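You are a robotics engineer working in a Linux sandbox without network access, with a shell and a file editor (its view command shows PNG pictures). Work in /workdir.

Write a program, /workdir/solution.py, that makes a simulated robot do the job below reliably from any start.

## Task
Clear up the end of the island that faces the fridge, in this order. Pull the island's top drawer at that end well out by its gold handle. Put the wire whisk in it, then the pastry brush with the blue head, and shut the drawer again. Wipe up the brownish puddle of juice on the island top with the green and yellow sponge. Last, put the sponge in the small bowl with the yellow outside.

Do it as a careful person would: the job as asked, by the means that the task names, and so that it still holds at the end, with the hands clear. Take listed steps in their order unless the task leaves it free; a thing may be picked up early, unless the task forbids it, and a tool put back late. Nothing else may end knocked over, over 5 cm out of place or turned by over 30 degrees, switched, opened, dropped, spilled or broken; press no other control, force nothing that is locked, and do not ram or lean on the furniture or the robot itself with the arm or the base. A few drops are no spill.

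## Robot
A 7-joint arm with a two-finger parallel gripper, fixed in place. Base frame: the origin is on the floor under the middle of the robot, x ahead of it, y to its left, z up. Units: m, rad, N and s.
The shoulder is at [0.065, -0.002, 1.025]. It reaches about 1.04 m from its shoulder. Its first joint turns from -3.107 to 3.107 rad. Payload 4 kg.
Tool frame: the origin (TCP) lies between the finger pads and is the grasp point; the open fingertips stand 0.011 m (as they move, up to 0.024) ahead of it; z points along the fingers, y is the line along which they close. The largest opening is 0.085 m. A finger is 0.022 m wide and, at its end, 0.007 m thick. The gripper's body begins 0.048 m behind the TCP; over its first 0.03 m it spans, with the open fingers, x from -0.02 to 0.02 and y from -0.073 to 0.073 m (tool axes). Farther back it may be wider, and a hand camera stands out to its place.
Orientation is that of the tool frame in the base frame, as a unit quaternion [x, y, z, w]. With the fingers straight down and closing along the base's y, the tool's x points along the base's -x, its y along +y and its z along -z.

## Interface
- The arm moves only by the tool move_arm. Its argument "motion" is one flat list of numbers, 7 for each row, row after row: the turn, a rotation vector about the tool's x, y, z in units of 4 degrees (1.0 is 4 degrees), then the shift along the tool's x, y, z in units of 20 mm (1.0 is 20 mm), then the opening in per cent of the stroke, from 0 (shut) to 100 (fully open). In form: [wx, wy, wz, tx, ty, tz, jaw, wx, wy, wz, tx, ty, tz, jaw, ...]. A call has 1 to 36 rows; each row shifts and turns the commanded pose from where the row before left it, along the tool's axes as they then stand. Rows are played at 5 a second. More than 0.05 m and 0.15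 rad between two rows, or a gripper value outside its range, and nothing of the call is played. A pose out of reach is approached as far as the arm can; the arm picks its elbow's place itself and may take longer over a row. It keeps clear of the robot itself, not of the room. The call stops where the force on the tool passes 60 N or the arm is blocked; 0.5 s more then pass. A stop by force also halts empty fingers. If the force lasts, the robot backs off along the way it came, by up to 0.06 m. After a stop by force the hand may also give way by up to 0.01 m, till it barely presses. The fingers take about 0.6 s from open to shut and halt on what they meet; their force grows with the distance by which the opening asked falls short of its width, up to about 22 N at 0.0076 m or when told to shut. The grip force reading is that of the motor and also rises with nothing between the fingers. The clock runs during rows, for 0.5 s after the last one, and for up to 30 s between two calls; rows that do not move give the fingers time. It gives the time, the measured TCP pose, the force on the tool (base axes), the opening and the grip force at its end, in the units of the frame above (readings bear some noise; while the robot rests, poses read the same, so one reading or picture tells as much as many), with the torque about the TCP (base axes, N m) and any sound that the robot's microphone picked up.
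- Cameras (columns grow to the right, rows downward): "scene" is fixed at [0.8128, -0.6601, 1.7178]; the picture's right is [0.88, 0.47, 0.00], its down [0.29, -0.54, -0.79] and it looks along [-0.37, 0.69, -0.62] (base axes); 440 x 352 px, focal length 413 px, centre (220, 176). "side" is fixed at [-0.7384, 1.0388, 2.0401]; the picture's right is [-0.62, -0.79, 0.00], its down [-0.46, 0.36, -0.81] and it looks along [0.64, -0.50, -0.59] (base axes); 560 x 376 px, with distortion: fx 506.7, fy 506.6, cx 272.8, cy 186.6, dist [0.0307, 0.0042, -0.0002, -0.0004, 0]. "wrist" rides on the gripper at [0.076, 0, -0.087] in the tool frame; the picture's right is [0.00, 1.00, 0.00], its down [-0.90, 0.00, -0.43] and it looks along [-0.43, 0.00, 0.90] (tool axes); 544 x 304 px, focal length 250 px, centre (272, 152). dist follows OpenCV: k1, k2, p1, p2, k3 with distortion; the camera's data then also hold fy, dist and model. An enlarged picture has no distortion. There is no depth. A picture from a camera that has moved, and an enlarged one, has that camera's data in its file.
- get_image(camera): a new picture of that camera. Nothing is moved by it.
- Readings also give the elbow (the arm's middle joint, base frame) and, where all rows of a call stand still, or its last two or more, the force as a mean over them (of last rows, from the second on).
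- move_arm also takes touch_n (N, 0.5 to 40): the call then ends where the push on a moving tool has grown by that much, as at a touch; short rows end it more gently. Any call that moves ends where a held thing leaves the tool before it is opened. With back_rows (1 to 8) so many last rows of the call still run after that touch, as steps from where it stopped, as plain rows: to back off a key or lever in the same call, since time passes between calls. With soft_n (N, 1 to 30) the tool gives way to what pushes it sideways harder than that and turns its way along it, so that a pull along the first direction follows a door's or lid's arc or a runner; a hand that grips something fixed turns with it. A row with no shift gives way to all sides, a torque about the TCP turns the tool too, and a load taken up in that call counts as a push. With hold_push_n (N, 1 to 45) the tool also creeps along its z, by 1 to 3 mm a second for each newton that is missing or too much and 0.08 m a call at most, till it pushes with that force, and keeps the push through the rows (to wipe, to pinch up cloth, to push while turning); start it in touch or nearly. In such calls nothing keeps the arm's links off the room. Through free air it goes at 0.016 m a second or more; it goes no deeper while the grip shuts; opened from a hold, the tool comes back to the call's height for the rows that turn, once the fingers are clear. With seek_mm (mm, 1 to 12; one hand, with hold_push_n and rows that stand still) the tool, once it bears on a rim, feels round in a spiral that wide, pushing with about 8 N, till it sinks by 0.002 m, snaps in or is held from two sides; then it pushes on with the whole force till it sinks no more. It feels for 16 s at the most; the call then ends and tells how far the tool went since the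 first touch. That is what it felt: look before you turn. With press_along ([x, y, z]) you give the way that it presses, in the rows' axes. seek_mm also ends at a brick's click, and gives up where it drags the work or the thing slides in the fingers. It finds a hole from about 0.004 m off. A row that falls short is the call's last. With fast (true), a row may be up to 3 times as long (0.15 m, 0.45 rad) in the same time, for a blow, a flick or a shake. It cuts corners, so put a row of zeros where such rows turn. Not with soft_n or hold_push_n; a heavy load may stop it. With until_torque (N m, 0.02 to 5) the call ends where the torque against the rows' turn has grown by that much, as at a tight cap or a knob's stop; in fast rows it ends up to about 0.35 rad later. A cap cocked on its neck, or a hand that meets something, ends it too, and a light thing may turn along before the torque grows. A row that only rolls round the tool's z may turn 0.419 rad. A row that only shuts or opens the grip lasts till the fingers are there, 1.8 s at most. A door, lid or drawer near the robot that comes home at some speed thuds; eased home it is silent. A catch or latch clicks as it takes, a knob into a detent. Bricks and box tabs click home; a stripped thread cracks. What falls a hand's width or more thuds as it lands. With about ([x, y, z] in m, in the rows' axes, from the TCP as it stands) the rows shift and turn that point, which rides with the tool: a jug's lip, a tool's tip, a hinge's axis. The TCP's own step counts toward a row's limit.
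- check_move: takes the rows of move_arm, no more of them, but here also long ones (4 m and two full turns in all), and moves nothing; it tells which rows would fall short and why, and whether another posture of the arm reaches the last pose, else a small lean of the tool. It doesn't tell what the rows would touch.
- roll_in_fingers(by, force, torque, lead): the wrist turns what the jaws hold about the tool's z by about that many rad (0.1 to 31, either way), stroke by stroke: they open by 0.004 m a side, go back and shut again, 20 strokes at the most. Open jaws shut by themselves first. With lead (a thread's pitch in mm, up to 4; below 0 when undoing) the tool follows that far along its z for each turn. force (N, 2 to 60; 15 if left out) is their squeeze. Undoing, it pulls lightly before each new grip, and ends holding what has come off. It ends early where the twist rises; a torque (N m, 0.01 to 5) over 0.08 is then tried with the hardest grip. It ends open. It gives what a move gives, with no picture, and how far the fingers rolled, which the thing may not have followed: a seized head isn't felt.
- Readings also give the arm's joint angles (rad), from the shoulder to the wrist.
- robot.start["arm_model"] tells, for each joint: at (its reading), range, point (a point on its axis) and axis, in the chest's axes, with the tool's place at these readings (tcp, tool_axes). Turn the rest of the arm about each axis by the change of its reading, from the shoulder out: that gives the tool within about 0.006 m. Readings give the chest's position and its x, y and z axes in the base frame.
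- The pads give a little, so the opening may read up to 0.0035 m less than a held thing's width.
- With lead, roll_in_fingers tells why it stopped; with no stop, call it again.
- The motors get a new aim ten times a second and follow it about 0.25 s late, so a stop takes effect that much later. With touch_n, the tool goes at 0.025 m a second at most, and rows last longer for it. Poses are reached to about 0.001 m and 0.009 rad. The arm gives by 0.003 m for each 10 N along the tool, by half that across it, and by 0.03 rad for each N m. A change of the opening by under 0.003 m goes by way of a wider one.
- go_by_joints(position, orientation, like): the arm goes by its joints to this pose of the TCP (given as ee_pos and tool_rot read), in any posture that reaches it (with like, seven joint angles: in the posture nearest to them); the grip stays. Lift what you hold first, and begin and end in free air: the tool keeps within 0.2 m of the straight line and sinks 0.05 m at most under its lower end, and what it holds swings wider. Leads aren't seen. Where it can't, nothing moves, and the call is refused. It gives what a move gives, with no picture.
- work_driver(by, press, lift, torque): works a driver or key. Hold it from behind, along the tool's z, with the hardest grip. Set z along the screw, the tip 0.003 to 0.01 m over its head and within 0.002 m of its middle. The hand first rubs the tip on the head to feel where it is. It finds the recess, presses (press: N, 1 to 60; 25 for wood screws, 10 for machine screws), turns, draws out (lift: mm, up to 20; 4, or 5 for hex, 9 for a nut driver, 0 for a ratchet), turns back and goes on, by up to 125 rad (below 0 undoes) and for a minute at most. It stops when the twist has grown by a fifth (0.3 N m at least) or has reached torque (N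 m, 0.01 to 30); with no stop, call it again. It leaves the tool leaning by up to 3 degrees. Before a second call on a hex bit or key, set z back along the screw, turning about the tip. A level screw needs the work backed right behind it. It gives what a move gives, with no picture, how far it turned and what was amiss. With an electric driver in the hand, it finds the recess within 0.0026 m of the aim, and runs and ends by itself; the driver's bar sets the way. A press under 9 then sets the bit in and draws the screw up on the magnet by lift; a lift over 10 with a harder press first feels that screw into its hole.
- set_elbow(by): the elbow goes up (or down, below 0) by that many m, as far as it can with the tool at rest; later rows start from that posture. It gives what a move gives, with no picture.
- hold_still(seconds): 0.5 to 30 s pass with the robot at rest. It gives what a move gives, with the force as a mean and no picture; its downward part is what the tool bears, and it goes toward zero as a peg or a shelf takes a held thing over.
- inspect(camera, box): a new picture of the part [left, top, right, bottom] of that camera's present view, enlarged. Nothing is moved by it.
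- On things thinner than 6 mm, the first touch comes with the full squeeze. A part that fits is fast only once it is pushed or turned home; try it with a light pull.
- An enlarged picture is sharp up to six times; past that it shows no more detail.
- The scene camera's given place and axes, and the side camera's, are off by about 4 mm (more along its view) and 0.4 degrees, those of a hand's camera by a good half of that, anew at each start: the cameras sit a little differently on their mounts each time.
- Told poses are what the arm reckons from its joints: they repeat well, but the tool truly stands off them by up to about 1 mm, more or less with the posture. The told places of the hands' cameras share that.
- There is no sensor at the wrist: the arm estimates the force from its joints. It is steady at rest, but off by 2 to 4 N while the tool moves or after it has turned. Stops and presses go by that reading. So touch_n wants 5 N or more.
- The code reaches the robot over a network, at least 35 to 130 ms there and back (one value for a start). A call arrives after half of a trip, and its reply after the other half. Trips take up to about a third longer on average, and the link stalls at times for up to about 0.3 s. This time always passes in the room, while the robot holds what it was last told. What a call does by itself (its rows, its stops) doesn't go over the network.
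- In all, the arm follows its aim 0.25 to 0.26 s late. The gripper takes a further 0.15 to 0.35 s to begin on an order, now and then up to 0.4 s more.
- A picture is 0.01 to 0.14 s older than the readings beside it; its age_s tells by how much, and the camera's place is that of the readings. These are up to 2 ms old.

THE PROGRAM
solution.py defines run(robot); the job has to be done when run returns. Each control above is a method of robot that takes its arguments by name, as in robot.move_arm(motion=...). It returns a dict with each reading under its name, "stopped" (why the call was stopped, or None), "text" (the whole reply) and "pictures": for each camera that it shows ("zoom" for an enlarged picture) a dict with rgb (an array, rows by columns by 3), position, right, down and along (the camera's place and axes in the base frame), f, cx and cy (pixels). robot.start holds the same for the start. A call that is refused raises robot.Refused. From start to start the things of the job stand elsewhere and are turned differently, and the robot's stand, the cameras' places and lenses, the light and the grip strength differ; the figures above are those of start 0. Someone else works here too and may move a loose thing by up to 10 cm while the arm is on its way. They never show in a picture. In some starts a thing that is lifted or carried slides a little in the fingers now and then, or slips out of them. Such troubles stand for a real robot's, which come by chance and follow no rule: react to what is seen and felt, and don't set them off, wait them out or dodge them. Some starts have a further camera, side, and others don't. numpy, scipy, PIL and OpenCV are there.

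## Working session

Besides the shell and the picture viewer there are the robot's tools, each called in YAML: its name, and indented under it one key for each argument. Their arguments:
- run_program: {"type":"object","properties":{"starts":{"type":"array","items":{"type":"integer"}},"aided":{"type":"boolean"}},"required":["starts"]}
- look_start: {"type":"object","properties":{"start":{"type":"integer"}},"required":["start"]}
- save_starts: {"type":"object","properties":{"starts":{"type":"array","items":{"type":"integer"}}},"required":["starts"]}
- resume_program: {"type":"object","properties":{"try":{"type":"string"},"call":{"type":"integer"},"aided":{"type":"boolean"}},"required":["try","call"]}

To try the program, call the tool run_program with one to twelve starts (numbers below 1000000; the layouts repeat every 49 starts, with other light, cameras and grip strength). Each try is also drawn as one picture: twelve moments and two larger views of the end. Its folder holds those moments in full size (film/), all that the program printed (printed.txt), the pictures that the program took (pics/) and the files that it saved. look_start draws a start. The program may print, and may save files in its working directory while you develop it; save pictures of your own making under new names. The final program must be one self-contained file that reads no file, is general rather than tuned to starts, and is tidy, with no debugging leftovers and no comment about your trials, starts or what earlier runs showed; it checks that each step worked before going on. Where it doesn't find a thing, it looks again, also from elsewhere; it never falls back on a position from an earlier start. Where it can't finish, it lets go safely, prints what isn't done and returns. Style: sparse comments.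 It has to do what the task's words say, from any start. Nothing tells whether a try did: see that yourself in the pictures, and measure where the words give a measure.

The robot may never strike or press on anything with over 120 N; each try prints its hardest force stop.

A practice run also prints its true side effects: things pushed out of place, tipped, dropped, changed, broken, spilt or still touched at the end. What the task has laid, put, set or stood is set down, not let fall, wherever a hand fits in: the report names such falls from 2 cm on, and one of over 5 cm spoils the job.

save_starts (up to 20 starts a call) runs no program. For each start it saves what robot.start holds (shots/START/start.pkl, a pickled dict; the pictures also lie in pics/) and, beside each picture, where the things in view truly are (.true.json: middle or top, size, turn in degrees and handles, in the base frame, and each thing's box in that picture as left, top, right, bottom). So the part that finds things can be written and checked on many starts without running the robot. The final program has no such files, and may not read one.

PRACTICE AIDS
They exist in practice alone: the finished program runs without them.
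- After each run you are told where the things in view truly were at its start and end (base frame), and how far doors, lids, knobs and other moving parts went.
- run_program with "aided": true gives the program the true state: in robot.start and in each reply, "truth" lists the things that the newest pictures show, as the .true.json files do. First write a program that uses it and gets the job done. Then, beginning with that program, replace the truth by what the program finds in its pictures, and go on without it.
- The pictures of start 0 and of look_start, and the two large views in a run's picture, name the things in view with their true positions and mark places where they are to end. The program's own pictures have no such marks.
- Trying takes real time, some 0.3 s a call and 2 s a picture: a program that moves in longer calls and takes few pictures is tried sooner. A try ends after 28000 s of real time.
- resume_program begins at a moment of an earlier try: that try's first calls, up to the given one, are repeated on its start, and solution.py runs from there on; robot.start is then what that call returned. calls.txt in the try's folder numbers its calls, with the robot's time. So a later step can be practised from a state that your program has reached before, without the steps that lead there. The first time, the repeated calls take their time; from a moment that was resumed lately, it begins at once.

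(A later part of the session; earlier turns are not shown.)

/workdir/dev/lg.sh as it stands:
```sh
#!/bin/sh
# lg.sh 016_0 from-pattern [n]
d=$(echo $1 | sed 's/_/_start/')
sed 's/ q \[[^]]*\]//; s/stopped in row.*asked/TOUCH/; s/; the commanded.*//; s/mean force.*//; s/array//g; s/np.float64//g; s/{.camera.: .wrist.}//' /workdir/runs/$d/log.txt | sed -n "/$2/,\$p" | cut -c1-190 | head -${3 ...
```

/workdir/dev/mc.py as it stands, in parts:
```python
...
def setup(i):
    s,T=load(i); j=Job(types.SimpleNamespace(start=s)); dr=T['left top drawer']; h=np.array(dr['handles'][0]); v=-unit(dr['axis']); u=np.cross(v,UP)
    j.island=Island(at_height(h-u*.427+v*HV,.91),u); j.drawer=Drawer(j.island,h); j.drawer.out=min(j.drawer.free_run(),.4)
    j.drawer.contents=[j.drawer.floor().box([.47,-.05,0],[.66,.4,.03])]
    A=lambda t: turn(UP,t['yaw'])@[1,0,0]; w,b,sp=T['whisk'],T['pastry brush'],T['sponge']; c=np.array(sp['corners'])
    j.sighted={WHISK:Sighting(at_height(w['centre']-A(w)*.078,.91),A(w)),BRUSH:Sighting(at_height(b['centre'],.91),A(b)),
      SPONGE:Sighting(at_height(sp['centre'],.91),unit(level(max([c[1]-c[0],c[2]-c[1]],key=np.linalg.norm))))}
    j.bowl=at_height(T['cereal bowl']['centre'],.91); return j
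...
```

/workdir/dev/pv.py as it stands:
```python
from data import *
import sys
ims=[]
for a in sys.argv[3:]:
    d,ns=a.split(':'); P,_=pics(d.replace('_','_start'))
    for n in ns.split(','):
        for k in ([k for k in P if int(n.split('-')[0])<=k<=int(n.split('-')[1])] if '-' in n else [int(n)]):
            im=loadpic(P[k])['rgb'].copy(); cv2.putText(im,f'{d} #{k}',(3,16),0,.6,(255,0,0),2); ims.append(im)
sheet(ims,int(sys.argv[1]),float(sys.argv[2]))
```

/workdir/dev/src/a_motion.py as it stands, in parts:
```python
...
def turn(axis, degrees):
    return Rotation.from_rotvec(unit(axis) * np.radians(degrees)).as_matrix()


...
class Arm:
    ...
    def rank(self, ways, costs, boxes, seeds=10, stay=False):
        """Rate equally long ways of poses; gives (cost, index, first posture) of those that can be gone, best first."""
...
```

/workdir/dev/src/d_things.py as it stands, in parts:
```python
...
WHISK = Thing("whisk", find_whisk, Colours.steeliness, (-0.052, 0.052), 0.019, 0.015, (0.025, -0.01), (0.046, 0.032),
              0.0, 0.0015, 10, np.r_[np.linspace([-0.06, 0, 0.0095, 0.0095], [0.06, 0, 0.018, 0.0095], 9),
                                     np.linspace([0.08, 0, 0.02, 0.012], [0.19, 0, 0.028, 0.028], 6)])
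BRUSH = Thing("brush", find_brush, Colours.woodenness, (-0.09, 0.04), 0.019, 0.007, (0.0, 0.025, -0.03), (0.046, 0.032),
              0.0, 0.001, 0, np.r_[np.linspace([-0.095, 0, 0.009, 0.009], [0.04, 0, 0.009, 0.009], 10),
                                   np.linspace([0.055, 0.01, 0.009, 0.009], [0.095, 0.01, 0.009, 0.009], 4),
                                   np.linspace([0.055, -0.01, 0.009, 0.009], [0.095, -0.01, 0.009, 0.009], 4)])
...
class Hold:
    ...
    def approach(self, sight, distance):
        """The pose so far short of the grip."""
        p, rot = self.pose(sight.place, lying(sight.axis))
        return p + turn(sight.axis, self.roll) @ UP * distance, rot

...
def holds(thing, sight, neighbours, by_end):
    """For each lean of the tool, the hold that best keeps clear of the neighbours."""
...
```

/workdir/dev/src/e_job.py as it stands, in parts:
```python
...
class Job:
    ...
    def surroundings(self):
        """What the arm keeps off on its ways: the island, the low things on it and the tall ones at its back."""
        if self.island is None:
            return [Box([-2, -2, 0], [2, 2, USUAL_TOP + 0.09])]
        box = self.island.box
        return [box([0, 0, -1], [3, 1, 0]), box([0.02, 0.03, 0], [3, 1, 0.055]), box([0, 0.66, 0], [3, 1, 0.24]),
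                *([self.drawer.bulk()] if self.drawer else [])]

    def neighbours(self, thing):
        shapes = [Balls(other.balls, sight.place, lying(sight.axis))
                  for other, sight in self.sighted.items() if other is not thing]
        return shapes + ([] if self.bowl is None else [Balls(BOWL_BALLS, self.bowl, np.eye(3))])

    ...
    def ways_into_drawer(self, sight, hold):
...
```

```bash
cd /workdir/dev; cat src/a_motion.py
```

```text
"""Clear up the island's end: whisk and brush into the drawer, wipe the juice, sponge into the bowl."""
import contextlib
import copy
import itertools
from dataclasses import dataclass
from typing import Callable

import cv2
import numpy as np
from scipy import ndimage, optimize, spatial
from scipy.spatial.transform import Rotation

UP = np.array([0.0, 0.0, 1.0])
CORNERS = np.array(list(itertools.product((1, -1), repeat=3)))
STROKE = 0.085
CAMERA_AT = np.array([0.076, 0.0, -0.087])
CAMERA_TILT = 25.4


class Trouble(Exception):
    """A step did not work."""


class Missing(Trouble):
    """A thing is nowhere to be seen."""


# ---------------------------------------------------------------- geometry

def unit(v):
    v = np.asarray(v, float)
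    return v / np.linalg.norm(v)


def level(v):
    return np.array([v[0], v[1], 0.0])


def at_height(p, z):
    return np.array([p[0], p[1], z])


def turn(axis, degrees):
    return Rotation.from_rotvec(unit(axis) * np.radians(degrees)).as_matrix()


def frame(z, x):
    z = unit(z)
    x = unit(x - z * (x @ z))
    return np.c_[x, np.cross(z, x), z]


def lying(axis):
    """Axes of a thing that lies with its x along this axis."""
    return frame(np.cross(axis, np.cross(UP, axis)), axis)


def between(a, b, n):
    """n poses in even steps after pose a, up to pose b."""
    w = Rotation.from_matrix(a[1].T @ b[1]).as_rotvec()
    parts = np.arange(1, n + 1) / n
    turns = Rotation.from_rotvec(parts[:, None] * w).as_matrix()
    return [(a[0] + (b[0] - a[0]) * k, a[1] @ t) for k, t in zip(parts, turns)]


class Box:
    """A box with rounded edges, which also serves as a rod or a ball."""

    def __init__(self, low, high, origin=np.zeros(3), axes=np.eye(3), radius=0.0):
        self.low, self.high = np.array(low, float), np.array(high, float)
        self.origin, self.axes, self.radius = origin, axes, radius

    def distance(self, points):
        local = (points - self.origin) @ self.axes
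        x, y, z = np.moveaxis(np.maximum(self.low - local, local - self.high), -1, 0)
        outside = np.sqrt(np.maximum(x, 0) ** 2 + np.maximum(y, 0) ** 2 + np.maximum(z, 0) ** 2)
        return outside + np.minimum(np.maximum(np.maximum(x, y), z), 0) - self.radius


class Balls:
    """Balls (x, y, z, radius) that are set at a pose."""

    def __init__(self, balls, origin, axes):
        self.centres, self.radii, self.axes = origin + balls[:, :3] @ axes.T, balls[:, 3], axes

    def distance(self, points):
        return (np.linalg.norm(points[..., None, :] - self.centres, axis=-1) - self.radii).min(-1)

    def reach(self, direction):
        return (self.centres @ direction + self.radii).max()

    def room(self, shapes, shift=(0, 0, 0)):
        """Least distance to the shapes while the balls are moved by shift."""
        steps = np.linspace(0, 1, int(np.linalg.norm(shift) / 0.015) + 1)[:, None, None]
        return clearance(self.centres + steps * np.asarray(shift), self.radii, shapes).min()


def room_along(balls, way, shapes):
    """Least distance to the shapes while the balls are carried through the poses."""
    poses = [pose for a, b in zip(way, way[1:]) for pose in between(a, b, 6)]
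    return clearance(np.array([Balls(balls, *pose).centres for pose in poses]), balls[:, 3], shapes).min()


def clearance(centres, radii, boxes):
    least = np.full(centres.shape[:-1], 1.0)
    for box in boxes:
        least = np.minimum(least, box.distance(centres))
    return (least - radii).min(-1)


# ---------------------------------------------------------------- the robot's own shape

PLATE = Box([-0.095, -0.135, 0.0], [0.162, 0.214, 0.74])
MAST = Box([-0.06, 0.167, 0.0], [-0.06, 0.167, 1.5], radius=0.035)
HEAD = Box([-0.04, 0.19, 1.54], [-0.04, 0.19, 1.54], radius=0.12)
FOOT = Box([0.06, 0.0, 0.0], [0.06, 0.0, 1.025], radius=0.07)


def tip_reach(width):
    """How far the fingertips stand ahead of the TCP at this opening."""
    return np.sqrt(0.0575 ** 2 - (width / 2 - 0.0055) ** 2) - 0.0331


def hand_balls(width):
    """The hand as balls (x, y, z, radius) in the tool frame."""
    tip, half, swing = tip_reach(width), width / 2, 0.8 * (1 - width / STROKE)
    joint = np.array([half + 0.0257, tip - 0.0575, 0.006])
    knuckle = np.array([0.0306 + 0.0317 * np.cos(swing - 0.12), 0.0317 * np.sin(swing - 0.12) - 0.083, 0.007])
    finger = [(half + 0.004, tip - 0.004, 0.004), (half + 0.005, tip - 0.018, 0.005),
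              (half + 0.009, tip - 0.036, 0.008), *np.linspace(joint, knuckle, 4)]
    balls = [(x, side * y, z, r) for y, z, r in finger for side in (1, -1) for x in (0.007, -0.007)]
    balls += [(0, 0, -0.07, 0.022), (0, 0, -0.105, 0.039), (0, 0, -0.14, 0.042), (0, 0, -0.18, 0.046),
              (0, 0, -0.22, 0.046), (0, 0, -0.26, 0.048), (0.082, 0, -0.1, 0.022), (-0.04, 0, -0.125, 0.022),
              (-0.047, 0, -0.101, 0.014), (0.055, 0.025, -0.17, 0.025), (0.055, -0.025, -0.17, 0.025)]
    return np.array(balls)


class Chain:
    """Kinematics of the arm, for many postures at once."""

    ARM_RADII = np.array([0.055, 0.055, 0.055, 0.075, 0.055, 0.05, 0.05, 0.065])

    def __init__(self, start):
        model, chest = start["arm_model"], np.array(start["chest position"])
        self.rest = np.array(model["at"])
        self.low, self.high = np.array(model["range"]).T
        self.points = np.array(model["point"]) + chest
        self.axes = np.array([unit(a) for a in model["axis"]])
        self.tcp = np.array(model["tcp"]) + chest
        self.tool = Rotation.from_quat(start["tool_rot"]).as_matrix()
        self.shoulder = at_height(self.points[0], self.points[1][2])

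    def forward(self, q):
        change = (np.atleast_2d(q) - self.rest)[:, :, None, None]
        rot, shift = np.tile(np.eye(3), (len(change), 1, 1)), np.zeros((len(change), 3))
        points, axes = [], []
        for k, (point, axis) in enumerate(zip(self.points, self.axes)):
            points.append(rot @ point + shift)
            axes.append(rot @ axis)
            cross = np.cross(np.eye(3), axis)
            rot = rot @ (np.eye(3) + np.sin(change[:, k]) * cross + (1 - np.cos(change[:, k])) * (cross @ cross))
            shift = points[-1] - rot @ point
        return np.stack(points, 1), np.stack(axes, 1), rot @ self.tcp + shift, rot @ self.tool

    def solve(self, q, position, rot, rounds):
        for left in range(rounds, -1, -1):
            points, axes, p, r = self.forward(q)
            miss = np.c_[position - p, 0.3 * Rotation.from_matrix(rot @ r.transpose(0, 2, 1)).as_rotvec()]
            if not left:
                return q, np.linalg.norm(miss, axis=1)
            jac = np.concatenate([np.cross(axes, p[:, None] - points), 0.3 * axes], 2)
            step = (jac @ np.linalg.solve(jac.transpose(0, 2, 1) @ jac + 2e-4 * np.eye(6), miss[:, :, None]))[:, :, 0]
            q = np.clip(q + step / np.maximum(1, 2 * np.abs(step).max(1, keepdims=True)), self.low, self.high)

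    def margin(self, q):
        return np.minimum(q - self.low, self.high - q).min(-1)

    def room(self, q, boxes, hand=None):
        """Least distance of the arm to the boxes and to the robot; the hand's too if its balls are given."""
        points, _, p, r = self.forward(q)
        shoulder, elbow, wrist = points[:, 1], points[:, 3], points[:, 5]
        arm = np.stack([shoulder + (elbow - shoulder) * k for k in (0.35, 0.55, 0.75, 1)]
                       + [elbow + (wrist - elbow) * k for k in (0.25, 0.5, 0.75, 1)], 1)
        least = clearance(arm, self.ARM_RADII, [PLATE, MAST, HEAD, *boxes])
        bulk = p[:, None] + np.array([[0, 0, -0.03], [0.03, 0, -0.1], [0.02, 0, -0.19]]) @ r.transpose(0, 2, 1)
        least = np.minimum(least, clearance(bulk, 0.07, [PLATE, MAST, HEAD, FOOT]))
        least = np.minimum(least, np.linalg.norm(bulk[:, :, None] - arm[:, None, :3], axis=-1).min((1, 2)) - 0.125)
        if hand is not None:
            least = np.minimum(least, clearance(p[:, None] + hand[:, :3] @ r.transpose(0, 2, 1), hand[:, 3], boxes))
        return least


# ---------------------------------------------------------------- motion

class Arm:
    def __init__(self, robot):
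        self.robot = robot
        self.chain = Chain(robot.start)
        self.random = np.random.default_rng(0)
        self.note(robot.start)
        self.opening = min(self.width, STROKE)

    def note(self, reply):
        self.p = np.array(reply["ee_pos"])
        self.rot = Rotation.from_quat(reply["tool_rot"]).as_matrix()
        self.q = np.array(reply["joint angles"])
        self.width, self.squeeze = reply["gripper_width"], reply["grip_force"]
        self.short = "out of reach" in reply["text"]
        self.stopped = reply["stopped"]
        return not (self.short or self.stopped)

    def rows(self, way, step, swing):
        rows, last = [], (self.p, self.rot)
        for goal in way:
            angle = Rotation.from_matrix(last[1].T @ goal[1]).magnitude()
            count = int(max(np.linalg.norm(goal[0] - last[0]) / step, angle / swing)) + 1
            for pose in between(last, goal, count):
                spin = Rotation.from_matrix(last[1].T @ pose[1]).as_rotvec(degrees=True) / 4
                rows.append([*spin, *(last[1].T @ (pose[0] - last[0]) / 0.02), 100 * (self.opening / STROKE)])
                last = pose
        return np.array(rows)

    def follow(self, way, step=0.035, swing=0.13, **options):
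        """Go through the poses; tells whether the last one was reached."""
        rows = self.rows(way, step, swing)
        return all(self.note(self.robot.move_arm(motion=rows[k:k + 36].ravel().tolist(), **options))
                   for k in range(0, len(rows), 36))

    def move(self, p, rot=None, **options):
        return self.follow([(p, self.rot if rot is None else rot)], **options)

    def grip(self, opening):
        self.opening = float(np.clip(opening, 0, STROKE))
        self.note(self.robot.move_arm(motion=[0, 0, 0, 0, 0, 0, 100 * (self.opening / STROKE)] * 2))

    def rank(self, ways, costs, boxes, seeds=10, stay=False):
        """Rate equally long ways of poses; gives (cost, index, first posture) of those that can be gone, best first."""
        chain = self.chain
        if not ways:
            return []
        seeds = 1 if stay else seeds
        index = np.repeat(np.arange(len(ways)), seeds)
        places = np.array([[pose[0] for pose in way] for way in ways])
        turns = np.array([[pose[1] for pose in way] for way in ways])
        q = self.random.normal([0, 0.6, 0, 1.3, 0, 1.0, 0], [0.4, 0.3, 0.6, 0.3, 0.9, 0.4, 1.7], (len(index), 7))
        toward = places[index, 0] - chain.shoulder
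        q[:, 0] += np.arctan2(toward[:, 1], toward[:, 0])
        q[::seeds] = self.q
        q = np.clip(q, chain.low, chain.high)
        first, margin, room = None, np.full(len(q), 1.0), np.full(len(q), 1.0)
        for k in range(places.shape[1]):
            q, miss = chain.solve(q, places[index, k], turns[index, k], 5 if k else 25)
            first = q if first is None else first
            margin, room = np.minimum(margin, chain.margin(q)), np.minimum(room, chain.room(q, boxes))
            keep = (miss < 0.002) & (margin > 0.03) & (room > 0)
            q, first, index, margin, room = q[keep], first[keep], index[keep], margin[keep], room[keep]
            if not len(q):
                return []
        total = (np.array(costs)[index] + 12 * np.maximum(0, 0.5 - margin) ** 2 + 40 * np.maximum(0, 0.05 - room)
                 + 0.1 * np.linalg.norm(first - self.q, axis=1) + 0.2 * np.abs(first[:, 2]) + 0.5 * (first[:, 5] < 0))
        best = {}
        for k in np.argsort(total):
            best.setdefault(index[k], (total[k], index[k], first[k]))
        return list(best.values())

    def route(self, goal, boxes, wanted):
        """Corner postures of a clear path to the goal, from two random trees that grow toward each other."""
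        chain, start, hand = self.chain, self.q, hand_balls(max(self.width, self.opening))
        ends = chain.room(np.array([start, goal]), boxes, hand) - 0.004

        def free(a, b):
            q = np.linspace(a, b, int(np.abs(b - a).max() / 0.04) + 2)
            need = np.minimum(ends[0] + 0.04 * np.abs(q - start).max(1), ends[1] + 0.04 * np.abs(q - goal).max(1))
            return (chain.room(q, boxes, hand) > np.minimum(need, wanted)).all()

        def nearest(tree, q):
            return min(tree, key=lambda branch: np.abs(branch[-1] - q).sum())

        path, trees = [start, goal], [[[start]], [[goal]]]
        for k in range(0 if free(start, goal) else 1000):
            path = None
            aim = start + (goal - start) * self.random.uniform() + self.random.normal(0, 0.3 + k / 800, 7)
            aim = np.clip(aim, chain.low + 0.15, chain.high - 0.15)
            branch = nearest(trees[k % 2], aim)
            new = branch[-1] + (aim - branch[-1]) * min(1, 0.4 / np.linalg.norm(aim - branch[-1]))
            if free(branch[-1], new):
                trees[k % 2].append(branch + [new])
                other = nearest(trees[1 - k % 2], new)
                if free(new, other[-1]):
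                    path = (branch + [new] + other[::-1])[::-1 if k % 2 else 1]
                    break
        if path is None:
            return None
        path = [q for a, b in zip(path, path[1:]) for q in np.linspace(a, b, 5)[1:]]
        corners = [start]
        while path:
            k = next(k for k in range(len(path) - 1, -1, -1) if k == 0 or free(corners[-1], path[k]))
            corners.append(path[k])
            path = path[k + 1:]
        return corners

    def settle(self, q):
        """Take up the posture q, which is close by."""
        _, _, p, rot = self.chain.forward(q)
        try:
            return self.note(self.robot.go_by_joints(
                position=p[0].tolist(), orientation=Rotation.from_matrix(rot[0]).as_quat().tolist(), like=q.tolist()))
        except self.robot.Refused:
            return np.linalg.norm(self.p - p[0]) < 0.01

    def travel(self, goal, boxes):
        """Take the empty hand through free air to a posture."""
        corners = self.route(goal, boxes, 0.035) or self.route(goal, boxes, 0.018)
        if corners is None:
            return False
        for a, b in zip(corners, corners[1:]):
            stages = np.linspace(a, b, int(np.abs((b - a) * [1, 1, 1, 1, 0.8, 0.8, 0.4]).max() / 0.8) + 2)
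            for before, q in zip(stages, stages[1:]):
                _, _, p, rot = self.chain.forward(np.linspace(before, q, 5)[1:])
                arrived = self.follow(list(zip(p, rot)))
                if self.stopped or ((not arrived or np.abs(self.q - q).max() > 0.12) and not self.settle(q)):
                    return False
        return True

    def begin(self, ways, costs, boxes, seeds=10, on_the_way=None):
        """Go to the first pose of the best way; gives its index."""
        for _, index, q in self.rank(ways, costs, boxes, seeds)[:5]:
            if self.travel(q, on_the_way or boxes):
                return index
        raise Trouble("the arm finds no way there")


def camera_pose(target, along, distance, picture_up):
    """Tool pose that shows the target a little above the middle of the hand camera's picture."""
    rot = frame(along, picture_up) @ turn([0, 1, 0], CAMERA_TILT - 6)
    return target - unit(along) * distance - rot @ CAMERA_AT, rot
```

```bash
cd /workdir/dev; ./lg.sh 032_68 '== brush' 70
```

```text
== brush
   > rank (27, 0.71) 0.1s
#59 145.7 move 8  [0.165, 0.3725, 1.1626] F [-2.7, -0.8, 1.4] w 0.0852 0.1  
#60 get_image 
   > follow_bowl False 0.0s
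   > locate (([0.1303, 0.4003, 0.9097]), ([0.64  , 0.7683, 0.    ]), 1.29) 0.4s
   > resting ((0.91), (0.0)) 0.0s
   > rank (63, 0.81) 0.1s
   > rank (32, 5.34) 0.2s
#61 170.0 move 8  [0.1178, 0.3169, 1.06] F [-4.8, -3.4, 1.2] w 0.0465 0.1  
#62 171.7 go_b 0  [0.1189, 0.3182, 1.0594] F [-3.2, -3.3, 0.8] w 0.0465 0.1 dq 0.01 
#63 173.9 move 8  [0.0897, 0.3569, 1.0378] F [-4.8, -4.8, 0.9] w 0.0465 0.0  
#64 176.2 go_b 0  [0.0911, 0.357, 1.0371] F [-5.1, -6.0, 0.9] w 0.0465 0.1 dq 0.02 
#65 177.6 move 4  [0.0647, 0.3613, 1.0169] F [-4.2, -5.0, 1.4] w 0.0465 0.0  
#66 get_image 
   > refind (([0.1309, 0.3998, 0.9097]), ([0.6686, 0.7437, 0.    ]), 0.72) 0.1s
#67 178.8 move 2  [0.0724, 0.3577, 0.9778] F [-5.1, -5.2, 4.0] w 0.0324 0.1  
#68 181.0 move 8 {'touch_n': 8} [0.0796, 0.3517, 0.9401] F [1.2, 1.3, -3.0] w 0.0324 0.0  
   MOVED 69 pastry brush [0.135 0.4   0.916] by [ 3. -2.  0.] in tool [-64.  -3.  46.] 50.0
#69 182.4 move 2  [0.0784, 0.3522, 0.9427] F [-1.0, 1.2, 5.3] w 0.0 12.8  
#70 184.2 move 2  [0.0783, 0.3522, 0.943] F [0.8, 1.8, -1.6] w 0.0321 0.1  
#71 185.6 move 3  [0.066, 0.3629, 1.0138] F [0.8, -0.3, -0.7] w 0.0321 0.1  
   > rank (25, 0.81) 0.1s
#72 188.7 move 12  [0.1107, 0.3389, 1.0838] F [2.4, 3.0, -2.4] w 0.0852 0.1  
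#73 191.5 move 11  [0.1449, 0.3604, 1.1624] F [5.0, 4.7, -2.9] w 0.0852 0.0  
#74 get_image 
   > follow_bowl False 0.0s
   > locate (([0.1325, 0.3979, 0.9097]), ([0.6163, 0.7875, 0.    ]), 1.26) 0.3s
   > resting ((0.91), (0.0)) 0.0s
   > rank (61, 0.9) 0.1s
   > rank (50, 5.18) 0.3s
#75 214.0 move 12  [0.1103, 0.3374, 1.0816] F [2.2, 4.8, -1.2] w 0.0465 0.2  
#76 217.0 move 12  [0.0686, 0.3577, 1.016] F [0.7, 0.9, -1.0] w 0.0465 0.1  
#77 get_image 
   > refind (([0.1337, 0.3969, 0.9097]), ([0.6381, 0.77  , 0.    ]), 0.72) 0.1s
#78 218.7 move 2  [0.0768, 0.3525, 0.9789] F [0.8, 1.2, -0.5] w 0.0324 0.0  
#79 221.1 move 9 {'touch_n': 8} [0.0843, 0.3459, 0.9395] F [0.2, -1.5, -0.7] w 0.0324 0.0  
   MOVED 80 pastry brush [0.138 0.397 0.916] by [ 3. -3.  0.] in tool [-65.  -4.  45.] 52.0
#80 222.7 move 2  [0.0828, 0.3468, 0.9427] F [-3.7, -0.8, 5.9] w 0.0 13.1  
#81 224.6 move 2  [0.0827, 0.3469, 0.9429] F [-1.0, -0.6, -1.4] w 0.0321 0.0  
#82 225.8 move 3  [0.0704, 0.3575, 1.0134] F [0.5, 0.0, -2.0] w 0.0321 0.1  
   > rank (26, 0.82) 0.1s
#83 228.9 move 12  [0.1141, 0.3254, 1.0875] F [2.6, 0.6, -1.0] w 0.0852 0.0  
#84 232.0 move 12  [0.1476, 0.3572, 1.1622] F [4.1, 3.6, -4.1] w 0.0852 0.0  
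#85 233.1 go_b 0  [0.1476, 0.3575, 1.1624] F [3.4, 4.4, -2.7] w 0.0852 0.1 dq 0.04 
#86 get_image 
   > follow_bowl False 0.0s
   > locate (([0.1355, 0.3953, 0.9097]), ([0.5885, 0.8085, 0.    ]), 1.23) 0.4s
   > resting ((0.91), (0.0)) 0.0s
   > rank (57, 0.86) 0.1s
   > rank (52, 5.19) 0.2s
#87 256.3 move 12  [0.1123, 0.3297, 1.0829] F [2.2, 0.9, -1.7] w 0.0465 0.1  
#88 259.3 move 12  [0.0733, 0.3539, 1.0181] F [-0.3, -0.2, -0.8] w 0.0465 0.2  
#89 get_image 
   > refind (([0.1377, 0.3936, 0.9097]), ([0.6204, 0.7843, 0.    ]), 0.69) 0.1s
#90 260.5 move 2  [0.0819, 0.3465, 0.9774] F [-1.5, -0.3, -1.2] w 0.0324 0.1  
#91 262.6 move 8 {'touch_n': 8} [0.0887, 0.3427, 0.9402] F [1.9, -0.2, -0.4] w 0.0324 0.1  
   MOVED 92 pastry brush [0.142 0.394 0.916] by [ 3. -3.  0.] in tool [-65.  -5.  45.] 53.0
#92 264.4 move 2  [0.0875, 0.3429, 0.9425] F [1.4, 0.0, 0.1] w 0.0 17.0  
#93 265.8 move 2  [0.0874, 0.3429, 0.9424] F [0.9, -0.6, -1.2] w 0.0321 0.1  
#94 267.0 move 3  [0.0743, 0.3536, 1.0176] F [0.2, -1.0, -2.0] w 0.0321 0.0  
   > rank (27, 0.76) 0.1s
#95 270.1 move 8  [0.2672, 0.435, 1.0618] F [0.1, 1.5, -1.4] w 0.0852 0.0  
#96 271.5 go_b 0  [0.2661, 0.4354, 1.0608] F [0.9, -0.6, -1.4] w 0.0852 0.0 dq 0.02 
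#97 273.7 move 8  [0.2061, 0.281, 1.015] F [2.4, 0.7, -1.5] w 0.0852 0.1  
#98 275.1 go_b 0  [0.2058, 0.2817, 1.0146] F [0.8, 0.1, -0.6] w 0.0852 0.1 dq 0.01 
#99 276.6 move 4  [0.1899, 0.2582, 1.0129] F [3.6, 1.0, -1.1] w 0.0852 0.0  
#100 278.3 go_b 0  [0.1898, 0.2582, 1.0128] F [4.3, 1.4, -2.0] w 0.0852 0.0 dq 0.11 
#101 279.7 move 4  [0.1666, 0.2544, 1.0218] F [4.3, 2.4, -2.6] w 0.0852 0.0  
#102 281.5 go_b 0  [0.1667, 0.2544, 1.0224] F [4.2, 2.0, -2.5] w 0.0852 0.1 dq 0.06 
```

```bash
cd /workdir/dev; cat t41.py; cat rfull.py; ls ../runs/032_start68 ../runs/032_start68/film; python3 pv.py 2 1.2 032_68:60-66
```

```text
from mc import *
import mc
mc.HV=0.012
for i in (2,10,19):
  for th in (WHISK,BRUSH):
    j=setup(i); j.drawer.out=.131; s=j.sighted[th]; t0=time.time()
    if th is BRUSH: del j.sighted[WHISK]
    j.locate=lambda t:s
    def begin(ways,costs,boxes,seeds=10,on_the_way=None):
        r=j.arm.rank(ways,costs,boxes,seeds); print(i,th.name,round(j.drawer.gap(),3),len(ways),len(r),end=' ')
        for t,k,q in r[:1]:
            p,R=ways[k][-1]; f=j.drawer.floor(); print(round(t,2),round(costs[k],2),f.local(p),'z',R[:,2]@f.axes,'x',R[:,0]@f.axes,'room',Balls(hand_balls(.03),p,R).room(j.drawer.walls()).round(4),round(time.time()-t0,1),end='')
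        print(); raise Done
    j.arm.begin=begin
    try: j.take(th,j.ways_into_drawer,True)
    except Done: pass
_run=run
def run(robot):
    import traceback, time
    robot=Spy(robot); t0=time.process_time(); J=[]
    def wrap(o,n,show):
        f=getattr(o,n)
        def g(*a,**k):
            t=time.process_time(); r=f(*a,**k); log('   >',n,show(r),'%.1fs'%(time.process_time()-t)); return r
        setattr(o,n,g)
    def stage(n):
        f=getattr(Job,n)
        def g(j,*a):
            J[:]=[j]; robot.tag=a[0].name if a else n.split('_')[0]; log('==',robot.tag); n0=robot.n
            try: return f(j,*a)
            except Exception: log(traceback.format_exc()); raise
            finally: print(robot.n-n0,end=' ')
        setattr(Job,n,g)
    S=lambda s: s and (s.place,s.axis,round(float(s.score),2))
    wrap(Thing,'refind',S); wrap(Job,'locate',S); wrap(Thing,'resting',lambda s:(round(s.place[2],3),round(s.axis[2],2)))
    wrap(Job,'juice_left',lambda r:None if r is None else (len(r),r.mean(0))); wrap(Job,'follow_bowl',str); wrap(Job,'sponge_in_bowl',str)
    wrap(Arm,'rank',lambda r:(len(r),r and round(float(r[0][0]),2)))
    for t in (WHISK,BRUSH): 
        def g(view,surface,f=t.find,t=t):
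            r=f(view,surface)
            if surface.top<.8: log('   > in drawer',t.name,S(r))
            return r
        t.find=g
    i0=Trouble.__init__
    def init(s,*a): i0(s,*a); log('   !!',type(s).__name__,*a)
    Trouble.__init__=init
    for n in 'survey open_drawer stow shut_drawer wipe put_sponge_away'.split(): stage(n)
    try: _run(robot)
    finally:
        j=J[0]; robot.extra=dict(mount=j.mount,island=j.island and (j.island.corner,j.island.u),puddle=j.puddle); robot.save()
../runs/032_start68:
calls.txt
film
film.png
log.txt
meta.pkl
pics
printed.txt
solution.py

../runs/032_start68/film:
00_0s.png
01_26s.png
02_53s.png
03_79s.png
04_108s.png
05_142s.png
06_191s.png
07_270s.png
08_347s.png
09_487s.png
10_584s.png
11_702s.png
```

View /workdir/dev/v.png

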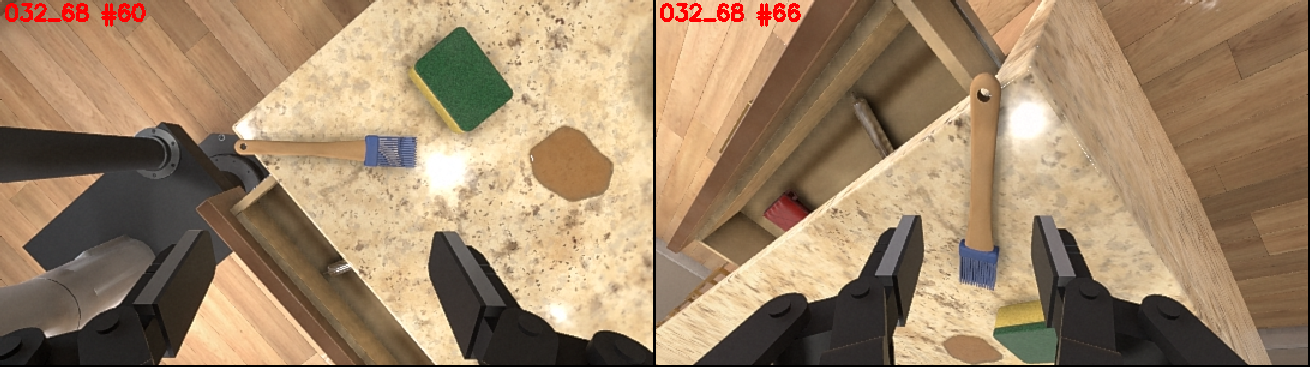

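View /workdir/runs/032_start68/film.png

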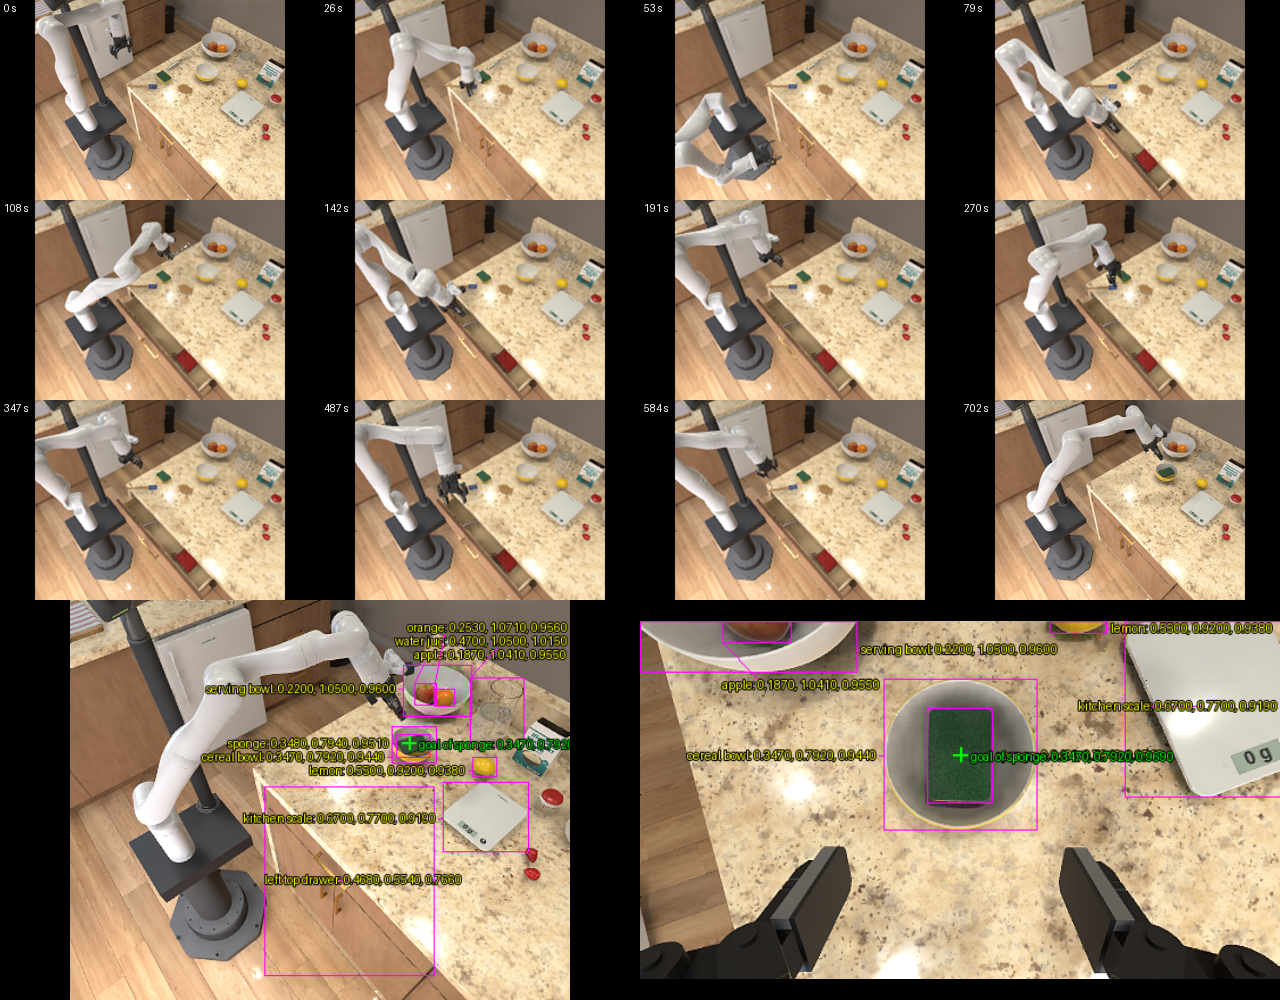

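```bash
cd /workdir/dev; cat mc.py; cat > t42.py <<'E'
from mc import *
import mc,sys
mc.HV=0.012
for i in map(int,sys.argv[1:]):
    th=BRUSH
    j=setup(i); j.drawer.out=.131; s=j.sighted[th]; del j.sighted[WHISK]
    options=list(holds(th,s,j.neighbours(th),True))
    starts=[[h.approach(s,0.08),h.approach(s,0)] for h in options]
    ranked=j.arm.rank(starts,[h.cost for h in options],j.surroundings(),6)
    for t,k,q in ranked[:40]:
        h=options[k]; t0=time.time()
        of=list(j.ways_into_drawer(s,h))
        r=j.arm.rank([starts[k]+w for w,c in of],[h.cost+c for w,c in of],j.surroundings(),5)
        R=turn([1,0,0],-h.roll)@h.rot
        print('flip',int(np.sign(R[0,0])),'lean',round(np.degrees(np.arcsin(R[0,2]))),'roll',h.roll,round(t,2),len(of),of and round(min(c for w,c in of),2),len(r),r and round(r[0][0],2),round(time.time()-t0,1))
E
python3 t42.py 19
```

```text
from data import *
import sys,types
from multiprocessing import Pool
OK=[5,7,15,34,35,40,43,4,22,23,28,29,31,36,47,44,46,21,33,38,41,8,9,11,12,14,16,24,26,30,42,48]
class Done(Exception): pass
def setup(i):
    s,T=load(i); j=Job(types.SimpleNamespace(start=s)); dr=T['left top drawer']; h=np.array(dr['handles'][0]); v=-unit(dr['axis']); u=np.cross(v,UP)
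    j.island=Island(at_height(h-u*.427+v*HV,.91),u); j.drawer=Drawer(j.island,h); j.drawer.out=min(j.drawer.free_run(),.4)
    j.drawer.contents=[j.drawer.floor().box([.47,-.05,0],[.66,.4,.03])]
    A=lambda t: turn(UP,t['yaw'])@[1,0,0]; w,b,sp=T['whisk'],T['pastry brush'],T['sponge']; c=np.array(sp['corners'])
    j.sighted={WHISK:Sighting(at_height(w['centre']-A(w)*.078,.91),A(w)),BRUSH:Sighting(at_height(b['centre'],.91),A(b)),
      SPONGE:Sighting(at_height(sp['centre'],.91),unit(level(max([c[1]-c[0],c[2]-c[1]],key=np.linalg.norm))))}
    j.bowl=at_height(T['cereal bowl']['centre'],.91); return j
HV=-.02
def one(a):
    i,name,seed=a
    try: j=setup(i)
    except KeyError: return None
    rng=np.random.default_rng(seed*100+i); th={'whisk':WHISK,'brush':BRUSH}.get(name,SPONGE); s0=j.sighted[th]; b0=j.bowl
    for _ in range(200):
        d=turn(UP,rng.uniform(0,360))@[rng.uniform(.04,.1),0,0]
        if name=='bowl':
            j.bowl=b0+d; s=s0
        else:
            ax=turn(UP,rng.uniform(-20,20))@s0.axis; s=Sighting(s0.place+(s0.axis-ax)*th.middle+d,ax)
        if j.island.holds(s.place+s.axis*th.middle*.6,.03) and Balls(th.balls,s.place,lying(s.axis)).room(j.neighbours(th))>.003: break
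    else: return None
    if th is not WHISK: del j.sighted[WHISK]
    if th is SPONGE: del j.sighted[BRUSH]; j.drawer.out=0; j.puddle=j.island.point(.29,.27)[None]
    if th is BRUSH: j.drawer.contents.append(Balls(WHISK.balls,j.drawer.floor().point(.11,.09),j.island.axes))
    j.locate=lambda t:s
    def begin(ways,costs,boxes,seeds=10,on_the_way=None):
        r=j.arm.rank(ways,costs,boxes,seeds)
        if not r: raise Trouble('nogrip' if not len(ways) else 'noway')
        raise Done(r[0][0])
    j.arm.begin=begin
    try: j.take(th,j.ways_with_sponge if th is SPONGE else j.ways_into_drawer)
    except Done as e: return name,e.args[0]
    except Trouble as e:
        r=level((j.bowl if name=='bowl' else s.place)-j.arm.chain.shoulder); return name,f'{i}/{seed} {e} r{np.linalg.norm(r):.2f} a{np.degrees(np.arccos(abs(unit(r)@s.axis))):.0f}'
if __name__=='__main__':
    m=pickle.load(open('../runs/022_start132/meta.pkl','rb')); HV=-Island(*m['extra']['island']).local(np.array(m['truth']['left top drawer']['handles'][0]))[1]; print(HV)
    for name in sys.argv[2:]:
        with Pool(2) as P: R=[r[1] for r in P.map(one,[(i,name,s) for i in OK for s in range(int(sys.argv[1]))],1) if r]
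        print(name,len(R),np.percentile([r for r in R if not isinstance(r,str)],[50,90,100]).round(1),[r for r in R if isinstance(r,str)],flush=True)
flip -1 lean 0 roll 0 0.92 0 [] 0 [] 0.3
flip -1 lean -14 roll 0 1.07 0 [] 0 [] 0.3
flip 1 lean 0 roll 0 1.38 0 [] 0 [] 0.3
flip -1 lean 0 roll -14 1.5 0 [] 0 [] 0.3
flip -1 lean -14 roll -14 1.64 0 [] 0 [] 0.3
flip -1 lean -28 roll 0 1.7 0 [] 0 [] 0.3
flip -1 lean -14 roll 14 1.73 0 [] 0 [] 0.3
flip 1 lean -14 roll 0 1.77 0 [] 0 [] 0.3
flip 1 lean 0 roll 14 1.79 0 [] 0 [] 0.3
flip 1 lean 14 roll -14 1.88 0 [] 0 [] 0.3
flip 1 lean 0 roll -14 1.88 0 [] 0 [] 0.3
flip 1 lean -28 roll 0 2.07 0 [] 0 [] 0.3
flip -1 lean -28 roll 14 2.16 0 [] 0 [] 0.3
flip -1 lean -14 roll 28 2.18 0 [] 0 [] 0.3
flip -1 lean 0 roll 28 2.22 0 [] 0 [] 0.3
flip 1 lean 14 roll 0 2.27 0 [] 0 [] 0.3
flip -1 lean 14 roll 14 2.29 0 [] 0 [] 0.3
flip -1 lean 0 roll 14 2.36 0 [] 0 [] 0.3
flip 1 lean -14 roll 14 2.38 0 [] 0 [] 0.3
flip -1 lean 14 roll 0 2.4 0 [] 0 [] 0.3
flip 1 lean 0 roll 28 2.42 0 [] 0 [] 0.3
flip -1 lean 0 roll -28 2.45 0 [] 0 [] 0.3
flip 1 lean -28 roll 14 2.49 0 [] 0 [] 0.3
flip -1 lean -28 roll -14 2.51 0 [] 0 [] 0.3
flip -1 lean -42 roll 0 2.51 0 [] 0 [] 0.3
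flip 1 lean 14 roll 14 2.58 0 [] 0 [] 0.3
flip 1 lean -14 roll 28 2.63 0 [] 0 [] 0.3
flip -1 lean -42 roll 28 2.81 0 [] 0 [] 0.3
flip 1 lean -14 roll -14 2.89 0 [] 0 [] 0.3
flip -1 lean -42 roll 14 2.91 0 [] 0 [] 0.3
flip 1 lean -28 roll 28 2.91 0 [] 0 [] 0.3
flip -1 lean -28 roll 28 3.07 0 [] 0 [] 0.3
flip -1 lean -14 roll -28 3.19 0 [] 0 [] 0.3
flip 1 lean -28 roll -14 3.34 0 [] 0 [] 0.3
flip 1 lean 28 roll -14 3.36 12 2.63 0 [] 0.5
flip -1 lean 28 roll -14 3.39 12 1.9 1 7.59 0.7
flip -1 lean 28 roll -28 3.42 12 1.98 1 6.82 0.7
flip 1 lean 14 roll -28 3.47 0 [] 0 [] 0.4
flip 1 lean 14 roll 28 3.63 0 [] 0 [] 0.3
flip -1 lean 14 roll 28 3.93 12 3.39 4 7.17 0.5
```

```bash
cd /workdir/dev; for r in 032_59 032_51 032_100 032_108; do echo "--- $r"; ./lg.sh $r '== whisk' 400 | grep -B1 -A5 "touch_n': 7}" | sed -n '1,18p' | cut -c1-170; done
```

```text
--- 032_59
   MOVED 68 whisk [0.289 0.343 0.843] by [ -28.   60. -177.] in tool [-104.    1.   27.] 37.0
#68 172.0 move 36 {'touch_n': 7} [0.2107, 0.2808, 0.8814] F [-1.0, 0.8, -2.9] w 0.0203 30.4  
   MOVED 69 whisk [0.218 0.392 0.801] by [-71.  49. -42.] in tool [-104.    1.   21.] 85.0
#69 177.1 move 22 {'touch_n': 7} [0.211, 0.2924, 0.8364] F [3.1, -2.6, 1.5] w 0.0203 30.9  
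   MOVED 70 whisk [0.214 0.399 0.769] by [ -4.   7. -32.] in tool [-115.    4.   51.] 84.0
#70 179.0 move 2  [0.2105, 0.2927, 0.8362] F [2.3, -2.3, 0.2] w 0.0304 0.1  
#71 183.6 move 20  [0.211, 0.282, 1.0214] F [-0.1, -0.4, 0.2] w 0.0304 0.1  
   > rank (35, 0.15) 0.1s
#72 186.0 move 8  [0.2329, 0.2381, 1.0278] F [0.9, 0.2, 3.1] w 0.0853 0.1  
--
   MOVED 89 pastry brush [0.321 0.344 0.825] by [  55.   62. -121.] in tool [-58.   2.  55.] 110.0
#89 238.5 move 36 {'touch_n': 7} [0.3459, 0.283, 0.871] F [1.0, -0.6, -0.1] w 0.0177 30.8  
   MOVED 90 pastry brush [0.327 0.356 0.761] by [  6.  12. -64.] in tool [-62.   1.  48.] 103.0
#90 242.8 move 18 {'touch_n': 7} [0.3456, 0.2862, 0.7913] F [0.9, 0.5, -0.8] w 0.0177 31.2  
   MOVED 91 pastry brush [0.326 0.354 0.748] by [ -1.  -2. -13.] in tool [-57.   2.  60.] 102.0
#91 244.4 move 2  [0.3456, 0.2863, 0.7915] F [0.6, 1.0, -1.2] w 0.0304 0.0  
#92 248.7 move 18  [0.3458, 0.2811, 0.967] F [-0.6, 0.8, 0.8] w 0.0304 0.1  
   > rank (35, 0.21) 0.1s
--- 032_51
   MOVED 48 whisk [0.354 0.383 0.824] by [  67.  103. -150.] in tool [95. -2. 61.] 113.0
#48 114.4 move 36 {'touch_n': 7} [0.4018, 0.2917, 0.8718] F [0.2, -0.8, 2.9] w 0.0209 42.2  
   MOVED 49 whisk [0.368 0.409 0.783] by [ 14.  26. -41.] in tool [97. -4. 58.] 103.0
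#49 118.0 move 15 {'touch_n': 7} [0.4018, 0.3052, 0.8128] F [-0.1, 0.1, 0.2] w 0.0209 42.2  
   MOVED 50 whisk [0.367 0.404 0.767] by [ -1.  -5. -16.] in tool [89. -6. 72.] 104.0
#50 119.5 move 2  [0.4018, 0.3053, 0.813] F [0.0, 0.8, -1.1] w 0.0304 0.1  
#51 123.8 move 18  [0.4008, 0.2822, 0.9817] F [-1.6, 0.8, -5.0] w 0.0304 0.1  
   > rank (32, 0.19) 0.1s
#52 127.3 move 14  [0.3707, 0.2285, 1.08] F [0.5, -1.6, -0.8] w 0.0847 0.1  
--
   MOVED 76 pastry brush [0.279 0.351 0.826] by [  51.   68. -135.] in tool [47.  0. 70.] 116.0
#76 189.7 move 36 {'touch_n': 7} [0.3099, 0.2884, 0.8731] F [-0.3, -1.5, 2.4] w 0.0175 41.9  
   MOVED 77 pastry brush [0.294 0.372 0.773] by [ 15.  21. -53.] in tool [52.  0. 65.] 103.0
#77 193.9 move 17 {'touch_n': 7} [0.31, 0.3005, 0.8111] F [1.2, 0.5, 1.9] w 0.0175 41.8  TOUCH
   MOVED 78 pastry brush [0.296 0.368 0.748] by [  2.  -4. -25.] in tool [37.  0. 86.] 103.0
#78 195.2 move 2  [0.3101, 0.3006, 0.8111] F [0.9, -0.8, 1.4] w 0.0304 0.1  
#79 199.4 move 18  [0.3107, 0.2828, 0.9817] F [-0.2, 0.1, -2.2] w 0.0304 0.0  
   > rank (32, 0.16) 0.1s
--- 032_100
   MOVED 48 whisk [0.354 0.384 0.822] by [  70.  102. -149.] in tool [96. -1. 63.] 111.0
#48 117.1 move 36 {'touch_n': 7} [0.4001, 0.2911, 0.8717] F [2.4, -0.9, -0.2] w 0.0204 33.6  
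   MOVED 49 whisk [0.363 0.406 0.782] by [  9.  22. -40.] in tool [98. -2. 59.] 105.0
#49 120.4 move 14 {'touch_n': 7} [0.4001, 0.3019, 0.8129] F [-0.7, -0.3, 0.5] w 0.0204 33.7  
   MOVED 50 whisk [0.362 0.401 0.767] by [ -1.  -5. -15.] in tool [91. -4. 71.] 105.0
#50 121.8 move 2  [0.4001, 0.302, 0.8127] F [0.4, -0.6, 0.8] w 0.0305 0.0  
#51 125.8 move 17  [0.4005, 0.2826, 0.9826] F [-3.1, 0.2, -0.9] w 0.0305 0.0  
   > rank (32, 0.18) 0.1s
#52 129.2 move 14  [0.3701, 0.2283, 1.0802] F [0.3, -0.5, 0.1] w 0.0847 0.0  
--
   MOVED 64 pastry brush [0.277 0.35  0.825] by [  51.   66. -137.] in tool [49.  1. 70.] 118.0
#64 167.7 move 36 {'touch_n': 7} [0.3101, 0.2868, 0.8723] F [2.1, -3.2, 1.9] w 0.0175 33.9  
   MOVED 65 pastry brush [0.291 0.365 0.772] by [ 14.  15. -53.] in tool [52.  0. 66.] 105.0
#65 171.9 move 18 {'touch_n': 7} [0.3099, 0.2929, 0.8108] F [1.7, 1.5, -1.8] w 0.0175 34.1  TOUCH
   MOVED 66 pastry brush [0.292 0.361 0.748] by [  1.  -4. -24.] in tool [38.  1. 86.] 105.0
#66 173.1 move 2  [0.3095, 0.293, 0.811] F [0.3, 0.4, -0.1] w 0.0305 0.0  
#67 177.2 move 18  [0.3096, 0.2836, 0.9821] F [-2.0, 2.0, -2.3] w 0.0305 0.1  
   > rank (32, 0.17) 0.1s
--- 032_108
   MOVED 61 whisk [0.331 0.348 0.842] by [ -31.   63. -179.] in tool [-98.   1.  52.] 39.0
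#61 139.0 move 36 {'touch_n': 7} [0.2527, 0.2816, 0.8842] F [0.8, 0.6, 0.1] w 0.0204 32.9  
   MOVED 62 whisk [0.253 0.403 0.782] by [-78.  55. -60.] in tool [-100.    2.   48.] 88.0
#62 145.6 move 30 {'touch_n': 7} [0.252, 0.2937, 0.7974] F [2.1, -1.0, 3.0] w 0.0208 33.7  
   MOVED 63 whisk [0.248 0.399 0.769] by [ -5.  -4. -13.] in tool [-93.   5.  58.] 88.0
#63 146.9 move 2  [0.2524, 0.2931, 0.7966] F [1.0, -0.7, 1.7] w 0.0296 0.1  
#64 151.9 move 22  [0.2519, 0.2828, 1.0229] F [-1.5, -0.9, -2.5] w 0.0296 0.1  
   > rank (35, 0.17) 0.1s
#65 154.2 move 8  [0.2458, 0.2093, 1.0144] F [-2.9, -1.2, -2.4] w 0.0852 0.1  
--
   MOVED 82 pastry brush [0.377 0.35  0.826] by [  69.   66. -121.] in tool [-60.  -1.  55.] 102.0
#82 204.9 move 36 {'touch_n': 7} [0.387, 0.2844, 0.8725] F [0.5, -0.8, 1.2] w 0.0176 32.5  
   MOVED 83 pastry brush [0.389 0.361 0.763] by [ 12.  11. -63.] in tool [-63.  -1.  49.] 92.0
#83 209.2 move 19 {'touch_n': 7} [0.388, 0.2877, 0.7937] F [1.0, 1.0, 2.0] w 0.0176 32.8  
   MOVED 84 pastry brush [0.39  0.359 0.748] by [  1.  -2. -15.] in tool [-57.   1.  63.] 92.0
#84 210.6 move 2  [0.3879, 0.2878, 0.7938] F [0.0, 0.5, 0.4] w 0.0304 0.2  
#85 215.0 move 19  [0.3873, 0.2838, 0.9673] F [-0.5, 0.8, -2.4] w 0.0304 0.0  
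   > rank (35, 0.25) 0.1s
```

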